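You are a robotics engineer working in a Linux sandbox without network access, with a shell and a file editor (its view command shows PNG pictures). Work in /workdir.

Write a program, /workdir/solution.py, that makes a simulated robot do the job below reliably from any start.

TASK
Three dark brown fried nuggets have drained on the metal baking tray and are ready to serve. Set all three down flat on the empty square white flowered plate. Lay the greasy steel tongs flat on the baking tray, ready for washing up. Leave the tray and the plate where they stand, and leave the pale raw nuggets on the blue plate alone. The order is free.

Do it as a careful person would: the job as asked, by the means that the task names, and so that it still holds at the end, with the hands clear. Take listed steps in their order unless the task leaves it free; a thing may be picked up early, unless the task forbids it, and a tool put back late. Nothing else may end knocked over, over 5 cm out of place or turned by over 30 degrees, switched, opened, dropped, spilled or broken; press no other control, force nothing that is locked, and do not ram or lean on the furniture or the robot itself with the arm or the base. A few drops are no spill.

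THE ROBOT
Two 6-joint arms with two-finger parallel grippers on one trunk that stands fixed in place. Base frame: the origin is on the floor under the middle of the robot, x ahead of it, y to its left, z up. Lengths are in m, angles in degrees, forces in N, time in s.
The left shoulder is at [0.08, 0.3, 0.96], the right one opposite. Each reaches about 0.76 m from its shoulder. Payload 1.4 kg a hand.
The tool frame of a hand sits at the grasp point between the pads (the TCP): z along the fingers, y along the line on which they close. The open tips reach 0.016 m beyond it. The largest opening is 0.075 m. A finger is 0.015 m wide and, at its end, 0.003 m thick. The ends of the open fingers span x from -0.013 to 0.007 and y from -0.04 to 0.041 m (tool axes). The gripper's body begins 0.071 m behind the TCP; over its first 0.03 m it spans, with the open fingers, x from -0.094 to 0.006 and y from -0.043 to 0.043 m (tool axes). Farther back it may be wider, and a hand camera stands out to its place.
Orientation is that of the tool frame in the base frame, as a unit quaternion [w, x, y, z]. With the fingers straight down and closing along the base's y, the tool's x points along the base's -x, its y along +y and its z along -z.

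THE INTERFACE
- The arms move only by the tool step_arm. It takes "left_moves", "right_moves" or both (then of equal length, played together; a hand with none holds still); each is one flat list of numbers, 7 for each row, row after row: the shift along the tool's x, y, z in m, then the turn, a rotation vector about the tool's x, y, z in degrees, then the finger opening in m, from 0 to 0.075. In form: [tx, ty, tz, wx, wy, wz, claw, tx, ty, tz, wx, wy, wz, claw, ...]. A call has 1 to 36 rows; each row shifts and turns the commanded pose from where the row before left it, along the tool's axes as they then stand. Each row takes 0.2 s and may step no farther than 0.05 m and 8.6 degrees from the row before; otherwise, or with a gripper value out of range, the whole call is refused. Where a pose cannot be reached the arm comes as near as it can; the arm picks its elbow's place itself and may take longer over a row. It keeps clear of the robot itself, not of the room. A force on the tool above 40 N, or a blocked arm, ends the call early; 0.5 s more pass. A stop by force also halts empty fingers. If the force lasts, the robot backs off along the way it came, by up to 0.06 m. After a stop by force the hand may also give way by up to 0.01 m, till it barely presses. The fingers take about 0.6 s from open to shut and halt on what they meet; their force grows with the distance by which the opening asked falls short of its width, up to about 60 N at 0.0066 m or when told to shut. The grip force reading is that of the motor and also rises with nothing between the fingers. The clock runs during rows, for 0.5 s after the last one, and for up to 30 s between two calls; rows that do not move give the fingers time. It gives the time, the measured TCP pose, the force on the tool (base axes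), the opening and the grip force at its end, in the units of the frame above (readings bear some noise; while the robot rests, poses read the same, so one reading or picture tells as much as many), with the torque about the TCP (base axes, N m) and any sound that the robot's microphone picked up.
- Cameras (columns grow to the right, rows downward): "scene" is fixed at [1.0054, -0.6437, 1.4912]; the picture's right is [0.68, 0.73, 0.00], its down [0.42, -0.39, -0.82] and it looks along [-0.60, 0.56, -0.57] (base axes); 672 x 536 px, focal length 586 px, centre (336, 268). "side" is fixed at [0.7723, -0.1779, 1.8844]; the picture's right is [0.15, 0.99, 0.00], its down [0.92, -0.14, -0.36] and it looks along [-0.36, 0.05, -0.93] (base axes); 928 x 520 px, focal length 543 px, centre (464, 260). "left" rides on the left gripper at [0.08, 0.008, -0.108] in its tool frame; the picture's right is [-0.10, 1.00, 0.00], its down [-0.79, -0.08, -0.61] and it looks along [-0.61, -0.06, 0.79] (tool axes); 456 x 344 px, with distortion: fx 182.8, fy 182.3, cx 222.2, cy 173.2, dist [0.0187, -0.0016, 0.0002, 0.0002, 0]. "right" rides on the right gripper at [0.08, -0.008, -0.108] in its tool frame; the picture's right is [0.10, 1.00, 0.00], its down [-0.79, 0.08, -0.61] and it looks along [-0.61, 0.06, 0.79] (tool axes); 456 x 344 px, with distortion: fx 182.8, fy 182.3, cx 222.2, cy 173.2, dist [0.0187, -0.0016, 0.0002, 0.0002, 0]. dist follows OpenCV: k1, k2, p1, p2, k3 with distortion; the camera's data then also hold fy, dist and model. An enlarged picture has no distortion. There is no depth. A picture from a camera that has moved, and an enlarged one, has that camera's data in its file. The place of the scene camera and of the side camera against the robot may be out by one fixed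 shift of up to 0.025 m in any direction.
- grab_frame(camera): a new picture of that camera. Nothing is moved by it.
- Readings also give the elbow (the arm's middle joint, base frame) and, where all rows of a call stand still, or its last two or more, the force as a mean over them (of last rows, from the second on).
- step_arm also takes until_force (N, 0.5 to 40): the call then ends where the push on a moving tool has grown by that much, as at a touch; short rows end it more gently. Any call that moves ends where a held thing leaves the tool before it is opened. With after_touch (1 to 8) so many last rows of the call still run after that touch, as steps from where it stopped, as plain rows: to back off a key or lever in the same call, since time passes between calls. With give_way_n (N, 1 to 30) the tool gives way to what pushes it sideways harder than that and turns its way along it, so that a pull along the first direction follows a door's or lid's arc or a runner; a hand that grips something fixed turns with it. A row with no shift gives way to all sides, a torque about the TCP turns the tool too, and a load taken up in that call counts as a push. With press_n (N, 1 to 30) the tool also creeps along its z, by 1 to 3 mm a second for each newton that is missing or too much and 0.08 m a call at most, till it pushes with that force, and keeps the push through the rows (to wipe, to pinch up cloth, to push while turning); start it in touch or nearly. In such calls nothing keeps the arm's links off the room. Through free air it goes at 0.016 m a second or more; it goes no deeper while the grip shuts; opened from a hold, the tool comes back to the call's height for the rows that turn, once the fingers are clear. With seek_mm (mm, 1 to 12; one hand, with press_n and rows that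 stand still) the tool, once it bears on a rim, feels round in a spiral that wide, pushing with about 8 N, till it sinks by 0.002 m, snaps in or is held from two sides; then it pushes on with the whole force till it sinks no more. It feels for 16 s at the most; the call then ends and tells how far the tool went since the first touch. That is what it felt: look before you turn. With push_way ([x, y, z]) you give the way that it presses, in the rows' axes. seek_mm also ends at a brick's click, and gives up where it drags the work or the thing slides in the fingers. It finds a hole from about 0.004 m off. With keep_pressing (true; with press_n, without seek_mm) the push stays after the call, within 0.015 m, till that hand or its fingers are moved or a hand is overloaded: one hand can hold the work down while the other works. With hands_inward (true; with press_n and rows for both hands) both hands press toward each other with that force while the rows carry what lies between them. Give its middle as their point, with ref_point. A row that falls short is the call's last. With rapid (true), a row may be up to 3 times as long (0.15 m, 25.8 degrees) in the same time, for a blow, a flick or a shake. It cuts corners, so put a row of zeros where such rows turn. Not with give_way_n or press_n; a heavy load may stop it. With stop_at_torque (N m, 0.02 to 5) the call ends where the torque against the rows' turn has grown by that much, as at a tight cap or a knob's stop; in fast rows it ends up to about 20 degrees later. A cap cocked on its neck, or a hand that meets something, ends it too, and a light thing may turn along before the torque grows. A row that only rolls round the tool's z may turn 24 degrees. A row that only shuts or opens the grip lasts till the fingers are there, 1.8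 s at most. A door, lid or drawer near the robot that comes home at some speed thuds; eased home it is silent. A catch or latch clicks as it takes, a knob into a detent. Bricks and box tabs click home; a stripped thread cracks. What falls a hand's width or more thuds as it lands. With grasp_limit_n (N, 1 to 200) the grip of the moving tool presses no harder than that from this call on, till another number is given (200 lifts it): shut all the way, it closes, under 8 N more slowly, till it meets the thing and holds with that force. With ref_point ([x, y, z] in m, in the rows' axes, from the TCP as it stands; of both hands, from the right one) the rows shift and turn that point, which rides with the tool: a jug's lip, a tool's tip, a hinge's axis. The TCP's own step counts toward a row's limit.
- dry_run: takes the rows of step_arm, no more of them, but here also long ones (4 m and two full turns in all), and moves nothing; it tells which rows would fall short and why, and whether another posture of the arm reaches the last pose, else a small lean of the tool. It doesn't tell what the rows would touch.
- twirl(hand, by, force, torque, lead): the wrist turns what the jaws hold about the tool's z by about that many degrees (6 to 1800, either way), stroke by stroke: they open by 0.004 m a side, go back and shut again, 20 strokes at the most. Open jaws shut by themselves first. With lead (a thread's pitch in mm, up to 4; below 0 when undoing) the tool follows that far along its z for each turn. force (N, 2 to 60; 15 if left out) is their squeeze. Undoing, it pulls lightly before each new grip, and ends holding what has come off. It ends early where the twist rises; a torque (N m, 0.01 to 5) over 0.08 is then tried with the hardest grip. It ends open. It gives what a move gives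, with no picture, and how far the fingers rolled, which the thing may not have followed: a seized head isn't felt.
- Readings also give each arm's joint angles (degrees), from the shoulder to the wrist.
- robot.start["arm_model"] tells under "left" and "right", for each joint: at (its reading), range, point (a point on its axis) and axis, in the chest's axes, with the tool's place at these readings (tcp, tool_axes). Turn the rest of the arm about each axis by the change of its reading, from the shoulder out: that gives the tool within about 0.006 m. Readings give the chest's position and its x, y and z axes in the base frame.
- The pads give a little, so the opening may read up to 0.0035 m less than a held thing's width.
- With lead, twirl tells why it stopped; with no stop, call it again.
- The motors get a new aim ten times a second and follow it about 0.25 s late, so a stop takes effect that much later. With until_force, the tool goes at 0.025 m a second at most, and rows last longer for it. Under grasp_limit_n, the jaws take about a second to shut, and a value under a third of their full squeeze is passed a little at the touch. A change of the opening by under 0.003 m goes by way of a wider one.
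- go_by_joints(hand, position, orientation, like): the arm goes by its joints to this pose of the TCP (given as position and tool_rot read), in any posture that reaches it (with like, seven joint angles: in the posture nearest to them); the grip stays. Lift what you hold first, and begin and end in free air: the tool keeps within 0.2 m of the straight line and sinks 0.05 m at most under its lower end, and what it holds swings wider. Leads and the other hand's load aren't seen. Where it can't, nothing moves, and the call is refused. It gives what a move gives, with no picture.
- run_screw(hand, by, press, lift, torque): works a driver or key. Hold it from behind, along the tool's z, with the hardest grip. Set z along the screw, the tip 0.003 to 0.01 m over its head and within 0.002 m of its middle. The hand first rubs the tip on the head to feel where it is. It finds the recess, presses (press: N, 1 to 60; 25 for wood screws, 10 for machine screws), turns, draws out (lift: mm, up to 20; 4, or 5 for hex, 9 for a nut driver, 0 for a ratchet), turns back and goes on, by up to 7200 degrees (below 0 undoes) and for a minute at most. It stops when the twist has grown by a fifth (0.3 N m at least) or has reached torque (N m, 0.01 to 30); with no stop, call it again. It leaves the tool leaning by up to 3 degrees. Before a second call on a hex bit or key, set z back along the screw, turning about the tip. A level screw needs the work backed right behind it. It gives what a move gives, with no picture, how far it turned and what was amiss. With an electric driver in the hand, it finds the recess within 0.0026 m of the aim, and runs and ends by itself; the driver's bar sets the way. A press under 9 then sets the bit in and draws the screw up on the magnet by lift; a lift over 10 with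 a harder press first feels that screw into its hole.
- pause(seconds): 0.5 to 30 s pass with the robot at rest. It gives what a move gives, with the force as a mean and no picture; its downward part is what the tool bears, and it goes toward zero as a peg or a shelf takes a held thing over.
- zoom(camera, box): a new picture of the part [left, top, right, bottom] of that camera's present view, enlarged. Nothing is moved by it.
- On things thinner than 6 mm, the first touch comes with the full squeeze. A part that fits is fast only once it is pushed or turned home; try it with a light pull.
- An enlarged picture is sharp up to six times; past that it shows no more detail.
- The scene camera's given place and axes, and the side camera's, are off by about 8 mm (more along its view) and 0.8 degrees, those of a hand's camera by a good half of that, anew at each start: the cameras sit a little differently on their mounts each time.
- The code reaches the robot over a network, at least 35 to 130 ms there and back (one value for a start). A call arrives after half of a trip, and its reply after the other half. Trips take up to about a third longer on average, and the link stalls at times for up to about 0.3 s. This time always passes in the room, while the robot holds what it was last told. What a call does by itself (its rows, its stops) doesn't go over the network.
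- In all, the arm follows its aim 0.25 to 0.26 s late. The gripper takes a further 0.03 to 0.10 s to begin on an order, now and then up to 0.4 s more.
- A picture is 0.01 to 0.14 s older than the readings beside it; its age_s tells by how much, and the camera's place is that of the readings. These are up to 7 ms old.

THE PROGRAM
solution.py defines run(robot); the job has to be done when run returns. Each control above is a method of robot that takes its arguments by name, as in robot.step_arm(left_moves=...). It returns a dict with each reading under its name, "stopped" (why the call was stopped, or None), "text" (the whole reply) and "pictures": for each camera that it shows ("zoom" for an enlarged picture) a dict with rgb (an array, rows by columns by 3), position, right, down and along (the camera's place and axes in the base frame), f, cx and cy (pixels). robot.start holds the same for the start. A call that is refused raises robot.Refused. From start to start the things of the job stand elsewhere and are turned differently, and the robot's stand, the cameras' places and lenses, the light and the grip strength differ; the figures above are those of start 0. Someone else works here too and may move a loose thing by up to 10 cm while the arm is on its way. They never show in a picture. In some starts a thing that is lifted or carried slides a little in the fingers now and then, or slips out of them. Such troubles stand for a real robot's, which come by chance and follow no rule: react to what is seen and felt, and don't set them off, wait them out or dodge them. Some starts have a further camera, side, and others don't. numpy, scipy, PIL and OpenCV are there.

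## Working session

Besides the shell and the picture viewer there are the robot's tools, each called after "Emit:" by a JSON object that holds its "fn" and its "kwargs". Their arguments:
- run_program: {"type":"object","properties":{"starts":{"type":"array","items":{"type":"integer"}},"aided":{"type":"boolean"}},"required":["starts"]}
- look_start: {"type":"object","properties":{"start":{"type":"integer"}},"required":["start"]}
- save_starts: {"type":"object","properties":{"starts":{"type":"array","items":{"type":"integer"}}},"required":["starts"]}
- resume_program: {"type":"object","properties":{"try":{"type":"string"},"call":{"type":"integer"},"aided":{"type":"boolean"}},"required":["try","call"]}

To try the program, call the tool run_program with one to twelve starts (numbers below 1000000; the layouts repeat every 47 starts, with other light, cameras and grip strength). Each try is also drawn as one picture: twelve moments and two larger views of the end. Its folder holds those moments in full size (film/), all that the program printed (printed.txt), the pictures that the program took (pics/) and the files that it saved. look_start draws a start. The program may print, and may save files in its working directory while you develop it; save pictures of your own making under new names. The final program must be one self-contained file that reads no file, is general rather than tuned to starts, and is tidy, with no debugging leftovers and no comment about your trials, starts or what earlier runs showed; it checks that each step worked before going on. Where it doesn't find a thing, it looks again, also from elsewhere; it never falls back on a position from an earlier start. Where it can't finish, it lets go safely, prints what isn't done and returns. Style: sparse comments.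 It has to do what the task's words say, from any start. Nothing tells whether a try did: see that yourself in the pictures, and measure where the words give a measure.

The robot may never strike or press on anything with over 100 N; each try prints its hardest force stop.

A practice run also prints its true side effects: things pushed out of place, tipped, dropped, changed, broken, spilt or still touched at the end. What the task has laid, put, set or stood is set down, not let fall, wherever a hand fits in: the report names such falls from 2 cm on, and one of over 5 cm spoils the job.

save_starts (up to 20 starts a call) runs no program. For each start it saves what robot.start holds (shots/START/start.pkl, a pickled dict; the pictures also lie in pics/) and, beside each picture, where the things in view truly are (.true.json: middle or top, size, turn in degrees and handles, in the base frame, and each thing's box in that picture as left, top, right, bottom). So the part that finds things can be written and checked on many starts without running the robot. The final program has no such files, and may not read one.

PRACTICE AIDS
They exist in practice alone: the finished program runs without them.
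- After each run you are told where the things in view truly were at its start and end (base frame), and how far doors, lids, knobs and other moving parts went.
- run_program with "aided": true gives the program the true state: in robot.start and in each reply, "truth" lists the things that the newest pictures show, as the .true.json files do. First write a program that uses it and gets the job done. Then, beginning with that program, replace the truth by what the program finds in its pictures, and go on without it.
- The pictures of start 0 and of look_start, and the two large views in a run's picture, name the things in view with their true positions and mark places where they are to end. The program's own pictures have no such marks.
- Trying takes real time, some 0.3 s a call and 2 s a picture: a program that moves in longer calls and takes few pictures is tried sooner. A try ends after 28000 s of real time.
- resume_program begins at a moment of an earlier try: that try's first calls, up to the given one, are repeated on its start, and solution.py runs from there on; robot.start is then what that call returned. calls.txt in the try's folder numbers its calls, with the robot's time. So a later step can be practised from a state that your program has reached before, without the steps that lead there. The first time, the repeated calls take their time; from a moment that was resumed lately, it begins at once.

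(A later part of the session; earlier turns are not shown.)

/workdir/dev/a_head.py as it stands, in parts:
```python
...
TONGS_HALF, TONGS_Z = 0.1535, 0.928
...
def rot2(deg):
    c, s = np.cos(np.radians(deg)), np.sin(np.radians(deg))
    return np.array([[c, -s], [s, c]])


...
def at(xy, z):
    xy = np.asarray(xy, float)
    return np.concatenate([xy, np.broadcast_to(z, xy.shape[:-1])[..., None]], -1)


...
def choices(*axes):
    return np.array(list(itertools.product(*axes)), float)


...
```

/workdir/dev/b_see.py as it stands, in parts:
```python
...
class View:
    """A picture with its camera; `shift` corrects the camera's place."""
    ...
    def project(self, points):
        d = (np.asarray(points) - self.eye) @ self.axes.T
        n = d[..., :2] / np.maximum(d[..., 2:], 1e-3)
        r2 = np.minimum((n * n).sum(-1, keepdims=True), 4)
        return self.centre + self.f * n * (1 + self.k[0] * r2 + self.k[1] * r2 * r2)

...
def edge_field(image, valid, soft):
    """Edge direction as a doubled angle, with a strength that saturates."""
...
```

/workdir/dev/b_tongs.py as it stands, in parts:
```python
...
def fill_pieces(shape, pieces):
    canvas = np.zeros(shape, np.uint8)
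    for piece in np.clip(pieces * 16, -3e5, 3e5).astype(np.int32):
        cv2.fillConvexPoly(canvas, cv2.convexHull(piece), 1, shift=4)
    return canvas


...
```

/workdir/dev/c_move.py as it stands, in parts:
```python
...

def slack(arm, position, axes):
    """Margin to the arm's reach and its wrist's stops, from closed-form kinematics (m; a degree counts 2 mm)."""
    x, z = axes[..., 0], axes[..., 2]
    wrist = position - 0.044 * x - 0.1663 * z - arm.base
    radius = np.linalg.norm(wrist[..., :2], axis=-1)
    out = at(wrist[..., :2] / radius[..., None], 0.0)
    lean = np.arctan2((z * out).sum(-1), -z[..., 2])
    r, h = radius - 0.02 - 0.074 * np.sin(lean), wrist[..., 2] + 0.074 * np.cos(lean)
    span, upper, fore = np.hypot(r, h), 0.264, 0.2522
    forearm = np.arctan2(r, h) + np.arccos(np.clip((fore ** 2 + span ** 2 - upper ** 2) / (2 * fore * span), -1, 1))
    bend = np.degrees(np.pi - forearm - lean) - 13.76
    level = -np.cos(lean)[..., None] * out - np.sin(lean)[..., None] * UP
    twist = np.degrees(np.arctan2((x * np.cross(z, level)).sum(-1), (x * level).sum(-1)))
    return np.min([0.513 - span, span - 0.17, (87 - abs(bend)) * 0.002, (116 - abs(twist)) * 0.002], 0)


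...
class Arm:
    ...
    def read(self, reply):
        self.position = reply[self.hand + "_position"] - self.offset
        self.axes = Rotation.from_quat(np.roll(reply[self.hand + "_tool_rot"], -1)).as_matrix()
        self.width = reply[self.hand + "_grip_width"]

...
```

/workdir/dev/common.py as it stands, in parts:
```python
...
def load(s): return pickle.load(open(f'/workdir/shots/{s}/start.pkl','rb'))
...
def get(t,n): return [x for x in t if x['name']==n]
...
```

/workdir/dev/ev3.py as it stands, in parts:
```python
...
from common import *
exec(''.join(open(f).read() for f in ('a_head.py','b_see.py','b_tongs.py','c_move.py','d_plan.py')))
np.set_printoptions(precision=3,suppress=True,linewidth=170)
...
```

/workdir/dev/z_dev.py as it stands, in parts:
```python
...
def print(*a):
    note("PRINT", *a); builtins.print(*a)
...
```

Emit:
{"fn": "run_program", "kwargs": {"starts": [974,5,38,86,1069,1117], "aided": true}}

```text
start 974: the program ran to its end; ended at 67 s after 47 calls; force stops 0; side effects: baking sheet was pushed out of place; nugget plate was pushed out of place; picture: runs/024_start974/film.png
truly, at the start (base frame, m): fried chicken nugget middle [0.49, -0.13, 0.934], turned -90.0 degrees; nugget plate top [0.605, -0.36, 0.919], turned -90.0 degrees; fried chicken nugget middle [0.51, -0.03, 0.933], turned -90.0 degrees; fried chicken nugget middle [0.59, -0.1, 0.933], turned -90.0 degrees; tongs middle [0.611, 0.194, 0.927], turned 7.0 degrees; baking sheet top [0.6, -0.08, 0.918], turned 0.0 degrees; tea towel middle [0.599, 0.46, 0.917]; square flowered plate middle [0.605, -0.36, 0.929], turned -90.0 degrees; baking tray middle [0.6, -0.08, 0.923], turned 0.0 degrees; kitchen scale tare button middle [0.769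, 0.325, 0.933], slid to -0.0 (shut 0.0, open 0.002); left cupboard door middle [0.522, 0.195, 0.513], turned to 0.0 degrees (shut 0.0, open 108.0); right cupboard door middle [0.522, -0.261, 0.513], turned to 0.0 degrees (shut 0.0, open 108.0)
truly, at the end (base frame, m): fried chicken nugget middle [0.446, -0.191, 0.934], turned -109.0 degrees; nugget plate top [0.553, -0.45, 0.919], turned -89.0 degrees; fried chicken nugget middle [0.498, -0.104, 0.933], turned -109.0 degrees; fried chicken nugget middle [0.551, -0.196, 0.933], turned -109.0 degrees; tongs middle [0.596, -0.038, 0.94], turned 1.0 degrees; baking sheet top [0.567, -0.181, 0.918], turned -19.0 degrees; baking tray middle [0.567, -0.181, 0.923], turned -19.0 degrees; square flowered plate middle [0.553, -0.45, 0.929], turned -89.0 degrees
truly, parts that move: kitchen scale tare button slides from 0 (shut) to 2 (open) mm: -0 at the start, -0 to -0 on the way, -0 at the end; left cupboard door turns from 0 (shut) to 108 (open) degrees: 0 at the start, 0 to 0 on the way, 0 at the end; right cupboard door turns from 0 (shut) to 108 (open) degrees: 0 at the start, 0 to 0 on the way, 0 at the end

start 5: the program ran to its end; ended at 71 s after 56 calls; force stops 0; side effects: tongs doesn't lie flat; picture: runs/024_start5/film.png
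truly, at the start (base frame, m): fried chicken nugget middle [0.49, -0.13, 0.934], turned -90.0 degrees; nugget plate top [0.605, -0.36, 0.919], turned -90.0 degrees; fried chicken nugget middle [0.51, -0.03, 0.933], turned -90.0 degrees; fried chicken nugget middle [0.59, -0.1, 0.933], turned -90.0 degrees; tongs middle [0.623, 0.19, 0.928], turned 177.0 degrees; baking sheet top [0.6, -0.08, 0.918], turned 0.0 degrees; square flowered plate middle [0.605, -0.36, 0.929], turned -90.0 degrees; tea towel middle [0.599, 0.46, 0.917]; baking tray middle [0.6, -0.08, 0.923], turned 0.0 degrees; right cupboard door middle [0.522, -0.261, 0.513], turned to 0.0 degrees (shut 0.0, open 108.0); left cupboard door middle [0.522, 0.195, 0.513], turned to 0.0 degrees (shut 0.0, open 108.0)
truly, at the end (base frame, m): fried chicken nugget middle [0.49, -0.13, 0.934], turned -90.0 degrees; nugget plate top [0.605, -0.36, 0.919], turned -90.0 degrees; fried chicken nugget middle [0.51, -0.029, 0.933], turned -90.0 degrees; fried chicken nugget middle [0.59, -0.1, 0.933], turned -90.0 degrees; tongs middle [0.603, -0.087, 0.954], turned 155.0 degrees; baking sheet top [0.6, -0.08, 0.918], turned 0.0 degrees; baking tray middle [0.6, -0.08, 0.923], turned 0.0 degrees; square flowered plate middle [0.605, -0.36, 0.929], turned -90.0 degrees
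truly, parts that move: right cupboard door turns from 0 (shut) to 108 (open) degrees: 0 at the start, 0 to 0 on the way, 0 at the end; left cupboard door turns from 0 (shut) to 108 (open) degrees: 0 at the start, 0 to 0 on the way, 0 at the end; kitchen scale tare button slides from 0 (shut) to 2 (open) mm: -0 at the start, -0 to -0 on the way, -0 at the end

start 38: the program ran to its end; ended at 62 s after 49 calls; force stops 0; side effects: none; picture: runs/024_start38/film.png
truly, at the start (base frame, m): fried chicken nugget middle [0.54, -0.18, 0.934], turned -90.0 degrees; nugget plate top [0.655, -0.41, 0.919], turned -90.0 degrees; fried chicken nugget middle [0.56, -0.08, 0.933], turned -90.0 degrees; fried chicken nugget middle [0.64, -0.15, 0.933], turned -90.0 degrees; tongs middle [0.766, 0.139, 0.928], turned 24.0 degrees; baking sheet top [0.65, -0.13, 0.918], turned 0.0 degrees; tea towel middle [0.649, 0.41, 0.917]; square flowered plate middle [0.655, -0.41, 0.929], turned -90.0 degrees; baking tray middle [0.65, -0.13, 0.923], turned 0.0 degrees; kitchen scale tare button middle [0.819, 0.275, 0.933], slid to -0.0 (shut 0.0, open 0.002); left cupboard door middle [0.572, 0.145, 0.513], turned to 0.0 degrees (shut 0.0, open 108.0)
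truly, at the end (base frame, m): fried chicken nugget middle [0.54, -0.18, 0.934], turned -90.0 degrees; nugget plate top [0.655, -0.41, 0.919], turned -90.0 degrees; fried chicken nugget middle [0.56, -0.08, 0.933], turned -90.0 degrees; fried chicken nugget middle [0.639, -0.151, 0.933], turned -90.0 degrees; tongs middle [0.648, -0.111, 0.949], turned -25.0 degrees; baking sheet top [0.65, -0.13, 0.918], turned 0.0 degrees; baking tray middle [0.65, -0.13, 0.923], turned 0.0 degrees; square flowered plate middle [0.655, -0.41, 0.929], turned -90.0 degrees
truly, parts that move: kitchen scale tare button slides from 0 (shut) to 2 (open) mm: -0 at the start, -0 to -0 on the way, -0 at the end; left cupboard door turns from 0 (shut) to 108 (open) degrees: 0 at the start, 0 to 0 on the way, 0 at the end

start 86: the program ran to its end; ended at 69 s after 58 calls; force stops 0; side effects: none; picture: runs/024_start86/film.png
truly, at the start (base frame, m): fried chicken nugget middle [0.54, 0.02, 0.934], turned -90.0 degrees; nugget plate top [0.655, -0.21, 0.919], turned -90.0 degrees; fried chicken nugget middle [0.56, 0.12, 0.933], turned -90.0 degrees; fried chicken nugget middle [0.64, 0.05, 0.933], turned -90.0 degrees; tongs middle [0.677, 0.306, 0.928], turned 18.0 degrees; baking sheet top [0.65, 0.07, 0.918], turned 0.0 degrees; square flowered plate middle [0.655, -0.21, 0.929], turned -90.0 degrees; baking tray middle [0.65, 0.07, 0.923], turned 0.0 degrees; tea towel middle [0.649, 0.61, 0.917]; left cupboard door middle [0.572, 0.345, 0.513], turned to 0.0 degrees (shut 0.0, open 108.0)
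truly, at the end (base frame, m): fried chicken nugget middle [0.54, 0.02, 0.934], turned -90.0 degrees; nugget plate top [0.655, -0.21, 0.919], turned -90.0 degrees; fried chicken nugget middle [0.561, 0.12, 0.934], turned -86.0 degrees; fried chicken nugget middle [0.64, 0.05, 0.933], turned -90.0 degrees; tongs middle [0.655, 0.125, 0.938], turned -31.0 degrees; baking sheet top [0.65, 0.07, 0.918], turned 0.0 degrees; baking tray middle [0.65, 0.07, 0.923], turned 0.0 degrees; square flowered plate middle [0.655, -0.21, 0.929], turned -90.0 degrees; skimmer middle [1.03, 0.15, 0.923], turned 0.0 degrees; kitchen scale tare button middle [0.819, 0.475, 0.933], slid to -0.0 (shut 0.0, open 0.002)
truly, parts that move: left cupboard door turns from 0 (shut) to 108 (open) degrees: 0 at the start, 0 to 0 on the way, 0 at the end; kitchen scale tare button slides from 0 (shut) to 2 (open) mm: -0 at the start, -0 to -0 on the way, -0 at the end

start 1069: the program ran to its end; ended at 71 s after 57 calls; force stops 0; side effects: none; picture: runs/024_start1069/film.png
truly, at the start (base frame, m): fried chicken nugget middle [0.49, -0.18, 0.934], turned -90.0 degrees; nugget plate top [0.605, -0.41, 0.919], turned -90.0 degrees; fried chicken nugget middle [0.51, -0.08, 0.933], turned -90.0 degrees; fried chicken nugget middle [0.59, -0.15, 0.933], turned -90.0 degrees; tongs middle [0.778, 0.173, 0.928], turned 179.0 degrees; baking sheet top [0.6, -0.13, 0.918], turned 0.0 degrees; tea towel middle [0.599, 0.41, 0.917]; square flowered plate middle [0.605, -0.41, 0.929], turned -90.0 degrees; baking tray middle [0.6, -0.13, 0.923], turned 0.0 degrees; kitchen scale tare button middle [0.769, 0.275, 0.933], slid to -0.0 (shut 0.0, open 0.002); left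 cupboard door middle [0.522, 0.145, 0.513], turned to 0.0 degrees (shut 0.0, open 108.0); right cupboard door middle [0.522, -0.311, 0.513], turned to 0.0 degrees (shut 0.0, open 108.0)
truly, at the end (base frame, m): fried chicken nugget middle [0.49, -0.18, 0.934], turned -90.0 degrees; nugget plate top [0.605, -0.41, 0.919], turned -90.0 degrees; fried chicken nugget middle [0.51, -0.08, 0.933], turned -90.0 degrees; fried chicken nugget middle [0.59, -0.15, 0.933], turned -90.0 degrees; tongs middle [0.596, -0.156, 0.954], turned 153.0 degrees; baking sheet top [0.6, -0.13, 0.918], turned 0.0 degrees; baking tray middle [0.6, -0.13, 0.923], turned 0.0 degrees; square flowered plate middle [0.605, -0.41, 0.929], turned -90.0 degrees
truly, parts that move: kitchen scale tare button slides from 0 (shut) to 2 (open) mm: -0 at the start, -0 to -0 on the way, -0 at the end; left cupboard door turns from 0 (shut) to 108 (open) degrees: 0 at the start, 0 to 0 on the way, 0 at the end; right cupboard door turns from 0 (shut) to 108 (open) degrees: 0 at the start, 0 to 0 on the way, 0 at the end

start 1117: the program ran to its end; ended at 66 s after 55 calls; force stops 0; side effects: none; picture: runs/024_start1117/film.png
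truly, at the start (base frame, m): fried chicken nugget middle [0.39, -0.13, 0.934], turned -90.0 degrees; nugget plate top [0.505, -0.36, 0.919], turned -90.0 degrees; fried chicken nugget middle [0.41, -0.03, 0.933], turned -90.0 degrees; fried chicken nugget middle [0.49, -0.1, 0.933], turned -90.0 degrees; tongs middle [0.658, 0.213, 0.928], turned -5.0 degrees; baking sheet top [0.5, -0.08, 0.918], turned 0.0 degrees; tea towel middle [0.499, 0.46, 0.917]; square flowered plate middle [0.505, -0.36, 0.929], turned -90.0 degrees; kitchen scale tare button middle [0.669, 0.325, 0.933], slid to -0.0 (shut 0.0, open 0.002); baking tray middle [0.5, -0.08, 0.923], turned 0.0 degrees
truly, at the end (base frame, m): fried chicken nugget middle [0.39, -0.13, 0.934], turned -90.0 degrees; nugget plate top [0.505, -0.36, 0.919], turned -90.0 degrees; fried chicken nugget middle [0.411, -0.028, 0.934], turned -89.0 degrees; fried chicken nugget middle [0.49, -0.1, 0.933], turned -90.0 degrees; tongs middle [0.511, -0.035, 0.94], turned -35.0 degrees; baking sheet top [0.5, -0.08, 0.918], turned 0.0 degrees; baking tray middle [0.5, -0.08, 0.923], turned 0.0 degrees; square flowered plate middle [0.505, -0.36, 0.929], turned -90.0 degrees; skimmer middle [0.88, 0.0, 0.923], turned 0.0 degrees; raw chicken nugget middle [0.742, -0.386, 0.933], turned 94.0 degrees; raw chicken nugget middle [0.7, -0.42, 0.933], turned -89.0 degrees
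truly, parts that move: kitchen scale tare button slides from 0 (shut) to 2 (open) mm: -0 at the start, -0 to -0 on the way, -0 at the end
```

```bash
cd /workdir/dev; cat > t19.py <<'E'
import pickle,numpy as np,cv2,glob,os,sys
rows=[]
for d in sorted(sum([glob.glob(f'/workdir/runs/{g}') for g in os.environ['R'].split()],[])):
    K=pickle.load(open(d+'/kept.pkl','rb'));W=[k for k in K if k['tag'] in('held','way','weak')]
    W=W[[k['tag'] for k in W].index('held'):]
    T=[([t for t in k['truth'] if t['name']=='tongs'] or [None])[0] for k in W]
    print(d[14:],'over %.3f'%W[0]['overhang'],' '.join('%s%s/%.0f/w%.1f'%(k['tag'][:2],t['tilt'],t['foot_top_z'][0]*1000-900,k['width']*1000) for k,t in zip(W,T) if t))
    ims=[]
    for i in (0,1,2,len([k for k in W if k['tag']!='weak'])-1,-3,-2,-1):
        im=np.ascontiguousarray(W[i]['pic']['rgb'][:300:,130:310]);im=cv2.resize(im,None,fx=.8,fy=.8,interpolation=cv2.INTER_AREA);cv2.putText(im,'%s %s'%(W[i]['tag'],T[i] and T[i]['tilt']),(3,14),0,.45,(255,0,0),1);ims.append(im)
    rows.append(np.hstack(ims))
cv2.imwrite('/workdir/view/a.png',np.vstack(rows)[...,::-1])
E
R="024_*" python3 t19.py; grep -E "spy down|PLAN|hover|inspect" ../runs/024_start974/log.txt | cut -c1-200
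```

```text
024_start1069 over 0.112 he3/10/w8.0 wa2/62/w8.0 wa2/63/w8.0 wa2/63/w8.0 wa2/64/w8.0 wa2/65/w8.0 wa2/64/w8.0 we2/63/w7.9 we2/64/w8.0 we2/63/w8.6 we12/14/w8.2
024_start1117 over 0.045 he1/10/w12.4 wa1/57/w12.4 wa1/58/w12.4 wa1/60/w12.4 wa1/59/w12.4 wa1/64/w12.4 wa1/62/w12.4 we1/63/w12.5 we1/63/w12.7 we1/63/w12.8 we1/63/w12.8 we14/18/w13.0
024_start38 over 0.134 he8/7/w14.2 wa8/51/w14.2 wa8/53/w14.2 wa8/52/w14.2 wa8/52/w14.2 wa9/54/w14.2 wa9/56/w14.2 we9/56/w15.1 we13/18/w14.8
024_start5 over 0.090 he1/10/w9.8 wa2/56/w9.7 wa2/61/w9.7 wa2/60/w9.7 wa2/60/w9.7 wa2/62/w9.7 we2/61/w9.6 we3/55/w9.7 we3/49/w10.3 we3/49/w10.3 we12/13/w10.5
024_start86 over 0.068 he1/10/w12.7 wa8/34/w12.7 wa8/32/w12.7 wa8/34/w12.7 wa8/32/w12.7 wa9/34/w12.7 we9/35/w12.9 we9/34/w13.0 we9/34/w13.0 we13/18/w13.2
024_start974 over 0.068 he1/10/w12.6 wa1/57/w12.6 wa17/14/w12.6 wa16/14/w12.6 wa16/14/w12.7 wa15/14/w12.8 we15/14/w13.3
[9 12s] PLAN left 1.958 pick [0.53  0.169 0.932] [ 7.248 40.     0.   ] skew 0 place [ 0.519 -0.047  0.936] [-23.803  40.      0.   ] grip at -0.068
[13 26s] inspect [ 0.017 -0.004] -2.714 0.702 [-0.011 -1.634  1.228]
[13 26s] PLAN left 2.129 pick [0.53  0.173 0.931] [ 4.535 43.     0.   ] skew 0 place [ 0.521 -0.044  0.935] [-26.517  43.      0.   ] grip at -0.068
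[17 33s] hover [0.009 0.004] -0.247 0.541 0.005 [0.009 3.303 0.711]
[24 41s]   spy down true - read TCP [48.9 14.6 -3.2] yaw 7.0 tilt 1 z [0.91, 0.945]
```

View /workdir/view/a.png

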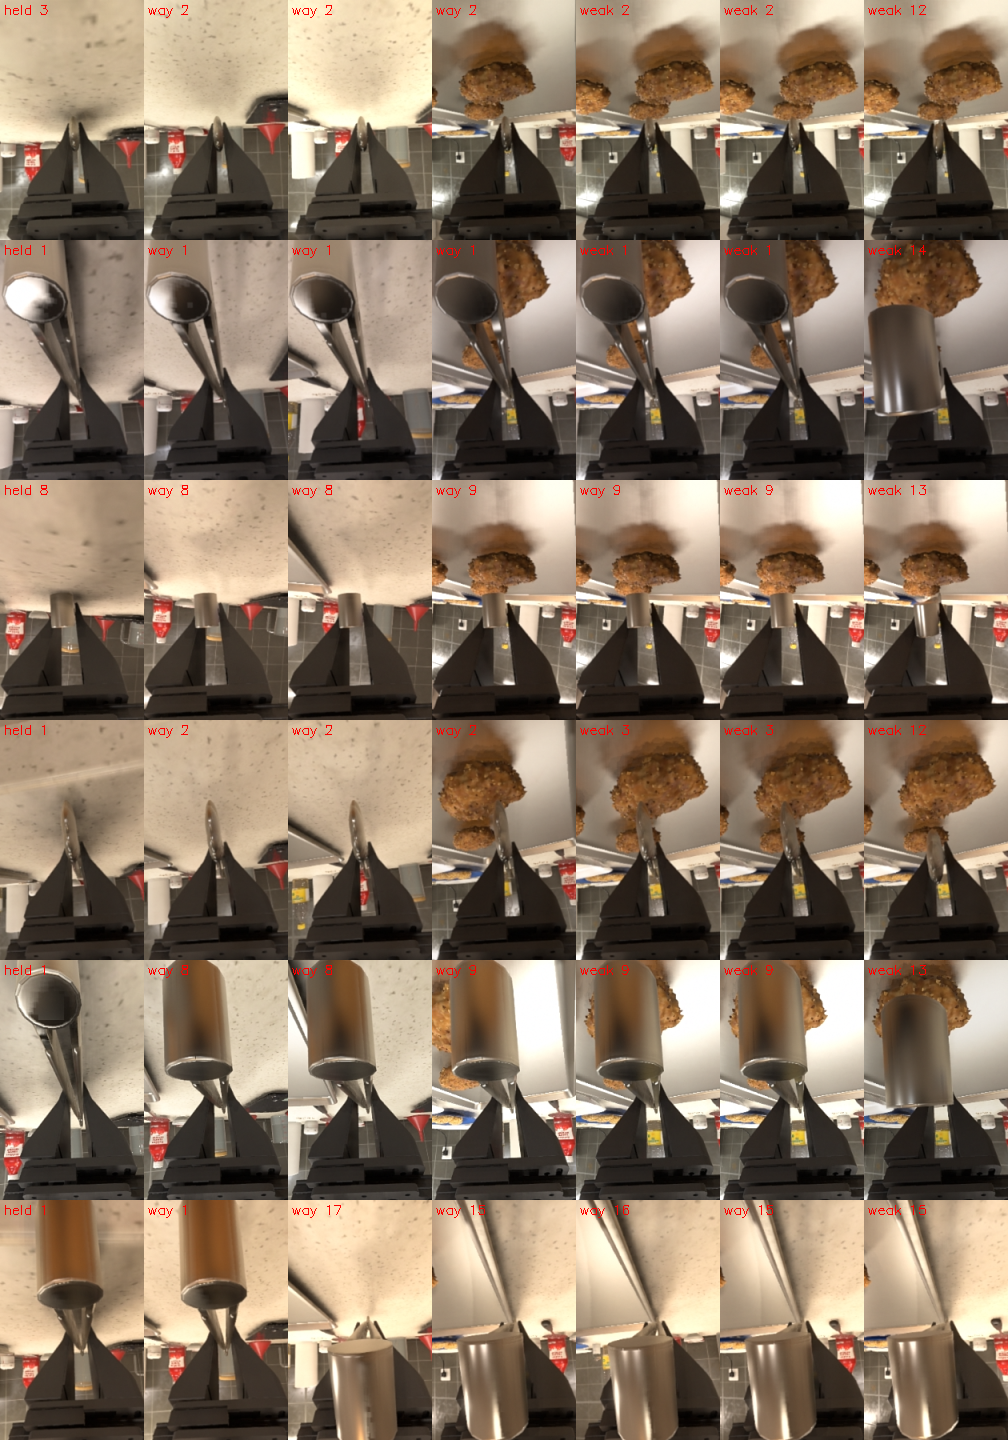

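```bash
cd /workdir/dev; cat common.py | head -30; cat > t20.py <<'E'
import pickle,glob,os,sys,numpy as np,cv2
exec(''.join(open(f).read() for f in ('a_head.py','b_see.py','b_tongs.py','c_move.py')))
def mk(k):
    v=View(k['pic'],k['shift']);v.clear=k['clear'];return v
rows=[]
for d in sorted(sum([glob.glob(f'/workdir/runs/{g}') for g in os.environ['R'].split()],[])):
    K=pickle.load(open(d+'/kept.pkl','rb'));W=[k for k in K if k['tag'] in('held','way','weak')]
    if 'held' not in [k['tag'] for k in W]: continue
    W=W[[k['tag'] for k in W].index('held'):]
    o=d[14:].ljust(14)
    for k in W:
        t=([t for t in k['truth'] or [] if t['name']=='tongs'] or [dict(tilt=-1)])[0]
        v=mk(k)
        if k['tag']=='held':
            back=min(TONGS_HALF-k['overhang'],.085)
            box=choices((-back,-back+.02),(-.009,.009),(-.016,.016))
            pts=k['position']+at(box[:,:2]@rot2(k['angles'][0]).T,box[:,2]-.003)
            zone=fill_pieces(v.clear.shape,v.project(pts)[None])
            ref=edge_field(v.log,np.ones_like(v.clear) if os.environ.get('ALL') else v.clear,.06)*zone
            im=v.rgb.copy();im[zone==0]//=2;im[abs(ref)>.4]=(0,255,0);rows.append(im[:260,130:310])
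            o+=' [E%.0f]'%(abs(ref)**2).sum();continue
        f=edge_field(v.log,np.ones_like(v.clear),.06)
        sc=np.array([max((ref.conj()*np.roll(f,(-s,-u),(0,1))).real.sum() for u in (-1,0,1))/(abs(ref)**2).sum() for s in range(-3,40)])
        o+=' t%d:%.2f/%d'%(t['tilt'],sc[:7].max(),sc.argmax()-3)
    print(o)
cv2.imwrite('/workdir/view/a.png',np.hstack(rows[:7])[...,::-1])
E
R="024_*" python3 t20.py
```

```text
import pickle, json, glob, os, numpy as np, cv2
def load(s): return pickle.load(open(f'/workdir/shots/{s}/start.pkl','rb'))
def truth(s):
    out=[]
    t=json.load(open(f'/workdir/shots/{s}/pics/000_scene.true.json'))['things']
    return t
def get(t,n): return [x for x in t if x['name']==n]
def sheet(ims,cols,path,labels=None):
    h=max(i.shape[0] for i in ims); w=max(i.shape[1] for i in ims)
    rows=(len(ims)+cols-1)//cols
    S=np.zeros((rows*h,cols*w,3),np.uint8)
    for k,i in enumerate(ims):
        if i.ndim==2: i=np.dstack([i]*3)
        i=np.ascontiguousarray(i.copy())
        if labels is not None: cv2.putText(i,str(labels[k]),(4,18),0,0.6,(255,255,0),2)
        S[k//cols*h:k//cols*h+i.shape[0],k%cols*w:k%cols*w+i.shape[1]]=i
    cv2.imwrite(path,S[...,::-1])
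024_start1069  [E50] t2:0.12/1 t2:0.24/0 t2:0.18/1 t2:0.29/2 t2:0.24/10 t2:0.10/13 t2:0.77/2 t2:0.67/8 t2:0.75/2 t12:0.79/2
024_start1117  [E1944] t1:0.73/0 t1:0.70/0 t1:0.65/0 t1:0.61/0 t1:0.56/1 t1:0.56/2 t1:0.56/1 t1:0.55/1 t1:0.55/2 t1:0.55/2 t14:0.11/39
024_start38    [E117] t8:0.56/1 t8:0.57/1 t8:0.54/0 t8:0.69/0 t9:0.67/1 t9:0.65/1 t9:0.64/1 t13:0.30/5
024_start5     [E354] t2:0.83/0 t2:0.81/0 t2:0.69/0 t2:0.83/1 t2:0.56/1 t2:0.49/2 t3:0.48/2 t3:0.43/3 t3:0.46/3 t12:-0.02/39
024_start86    [E1972] t8:0.12/39 t8:0.13/39 t8:0.12/39 t8:0.11/39 t9:0.09/39 t9:0.08/39 t9:0.07/39 t9:0.08/39 t13:0.06/15
024_start974   [E2221] t1:0.91/0 t17:-0.00/-3 t16:0.03/16 t16:0.07/-3 t15:0.04/-3 t15:0.04/-3
```

View /workdir/view/a.png

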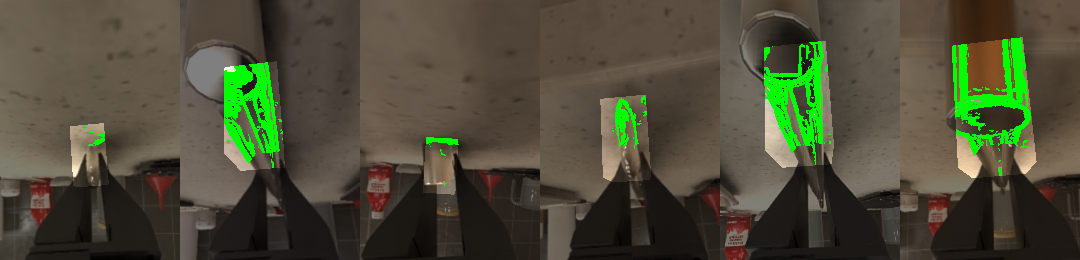

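```bash
cd /workdir/dev; ls -la; wc -l a_head.py b_see.py b_tongs.py c_move.py d_plan.py e_job.py z_dev.py; cat build.py; cat a_head.py
```

```text
total 968
drwxr-xr-x 4 agent agent   4096 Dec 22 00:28 .
drwxr-xr-x 8 agent agent   4096 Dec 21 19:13 ..
-rw-r--r-- 1 agent agent   1796 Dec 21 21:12 a_head.py
-rw-r--r-- 1 agent agent  17126 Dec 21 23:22 b_see.py
-rw-r--r-- 1 agent agent   6187 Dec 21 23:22 b_tongs.py
-rw-r--r-- 1 agent agent    525 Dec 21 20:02 build.py
-rw-r--r-- 1 agent agent  10912 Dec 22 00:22 c_move.py
-rw-r--r-- 1 agent agent    783 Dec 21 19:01 common.py
-rw-r--r-- 1 agent agent  14265 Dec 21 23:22 d_plan.py
-rw-r--r-- 1 agent agent  17239 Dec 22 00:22 e_job.py
-rw-r--r-- 1 agent agent    880 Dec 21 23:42 ends.py
-rw-r--r-- 1 agent agent 391483 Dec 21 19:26 ev1.pkl
-rw-r--r-- 1 agent agent   1666 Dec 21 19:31 ev1.py
-rw-r--r-- 1 agent agent   1385 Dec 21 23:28 ev2.out
-rw-r--r-- 1 agent agent 351310 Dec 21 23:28 ev2.pkl
-rw-r--r-- 1 agent agent   1275 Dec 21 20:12 ev2.py
-rw-r--r-- 1 agent agent   1875 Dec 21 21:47 ev3.py
-rw-r--r-- 1 agent agent    515 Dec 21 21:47 ev4.py
-rw-r--r-- 1 agent agent   1178 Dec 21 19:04 kin.py
-rw-r--r-- 1 agent agent   3802 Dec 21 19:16 lib0.py
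drwxr-xr-x 2 agent agent   4096 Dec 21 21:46 old1
drwxr-xr-x 2 agent agent   4096 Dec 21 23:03 old2
-rw-r--r-- 1 agent agent   1222 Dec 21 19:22 p0.py
-rw-r--r-- 1 agent agent   1442 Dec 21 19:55 p1.py
-rw-r--r-- 1 agent agent    341 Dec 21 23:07 p2.py
-rw-r--r-- 1 agent agent   1289 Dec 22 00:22 p3.py
-rw-r--r-- 1 agent agent    399 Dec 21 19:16 pics.py
-rw-r--r-- 1 agent agent   2295 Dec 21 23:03 sumry.py
-rw-r--r-- 1 agent agent    932 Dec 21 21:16 t10.py
-rw-r--r-- 1 agent agent    588 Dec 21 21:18 t11.py
-rw-r--r-- 1 agent agent    606 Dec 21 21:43 t12.py
-rw-r--r-- 1 agent agent   1184 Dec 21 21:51 t13.py
-rw-r--r-- 1 agent agent    469 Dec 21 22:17 t14.py
-rw-r--r-- 1 agent agent   1089 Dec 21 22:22 t15.py
-rw-r--r-- 1 agent agent   1042 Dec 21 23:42 t16.py
-rw-r--r-- 1 agent agent   1744 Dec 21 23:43 t17.py
-rw-r--r-- 1 agent agent   1083 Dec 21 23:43 t18.py
-rw-r--r-- 1 agent agent    943 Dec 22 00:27 t19.py
-rw-r--r-- 1 agent agent    858 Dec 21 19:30 t2.py
-rw-r--r-- 1 agent agent   1528 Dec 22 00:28 t20.py
-rw-r--r-- 1 agent agent   1351 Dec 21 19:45 t3.py
-rw-r--r-- 1 agent agent   1440 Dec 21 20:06 t4.py
-rw-r--r-- 1 agent agent    674 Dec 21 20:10 t5.py
-rw-r--r-- 1 agent agent    876 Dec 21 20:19 t6.py
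-rw-r--r-- 1 agent agent    278 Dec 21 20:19 t7.py
-rw-r--r-- 1 agent agent   1233 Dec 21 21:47 t8.py
-rw-r--r-- 1 agent agent    847 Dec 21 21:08 t9.py
-rw-r--r-- 1 agent agent   3951 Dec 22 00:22 z_dev.py
   68 a_head.py
  327 b_see.py
  110 b_tongs.py
  217 c_move.py
  266 d_plan.py
  356 e_job.py
   71 z_dev.py
 1415 total
import sys,re
parts=''.join(open('/workdir/dev/'+f).read() for f in ('a_head.py','b_see.py','b_tongs.py','c_move.py','d_plan.py','e_job.py'))
if sys.argv[1:]==['final']:
    out=''.join(l for l in parts.splitlines(True) if not l.rstrip().endswith('#dev'))
else:
    out=parts+open('/workdir/dev/z_dev.py').read()+''.join((open('/workdir/dev/'+a).read() if a.endswith('.py') else a)+'\n' for a in sys.argv[1:])
compile(out,'solution.py','exec')
open('/workdir/solution.py','w').write(out);print(len(out.splitlines()),'lines')
"""Serve three fried nuggets from the baking tray onto the square plate, then lay the tongs on the tray."""
import itertools
from collections import namedtuple

import cv2
import numpy as np
from scipy import fft
from scipy.optimize import least_squares
from scipy.spatial.transform import Rotation

# Heights and sizes (m). Sizes are half-extents.
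COUNTER = 0.914
TRAY_FLOOR, TRAY_RIM = 0.918, 0.932
PLATE_FLOOR, PLATE_RIM = 0.919, 0.944
TRAY_OUTER, TRAY_FLAT = np.array([0.195, 0.135]), np.array([0.1775, 0.1175])
PLATE_OUTER, PLATE_FLAT = 0.126, 0.074
NUGGET = np.array([0.037, 0.0265, 0.016])
NUGGET_Z = TRAY_FLOOR + NUGGET[2]
TONGS_HALF, TONGS_Z = 0.1535, 0.928
WELL_SEEN = 0.72
WORKSPACE = (0.2, 1.1, -0.75, 0.7)
UP = np.array([0.0, 0.0, 1.0])

# `lift` is how much higher than expected a thing seems to lie, as it does to a hand that hangs low.
Thing = namedtuple("Thing", "xy yaw score lift", defaults=(0.0,))


def rot2(deg):
    c, s = np.cos(np.radians(deg)), np.sin(np.radians(deg))
    return np.array([[c, -s], [s, c]])


def way(deg):
    return rot2(deg)[:, 0]


def bearing(vector):
    return np.degrees(np.arctan2(vector[..., 1], vector[..., 0]))


def wrap(deg, period=360):
    return (deg + period / 2) % period - period / 2


def at(xy, z):
    xy = np.asarray(xy, float)
    return np.concatenate([xy, np.broadcast_to(z, xy.shape[:-1])[..., None]], -1)


def local(thing, xy):
    return (np.asarray(xy) - thing.xy) @ rot2(thing.yaw)


def gap(a, b):
    return np.linalg.norm(np.asarray(a) - b, axis=-1)


def around(xy, half):
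    return xy[0] - half, xy[0] + half, xy[1] - half, xy[1] + half


def choices(*axes):
    return np.array(list(itertools.product(*axes)), float)


def blur(image, sigma):
    return cv2.GaussianBlur(image.astype(np.float32), (0, 0), sigma)
```

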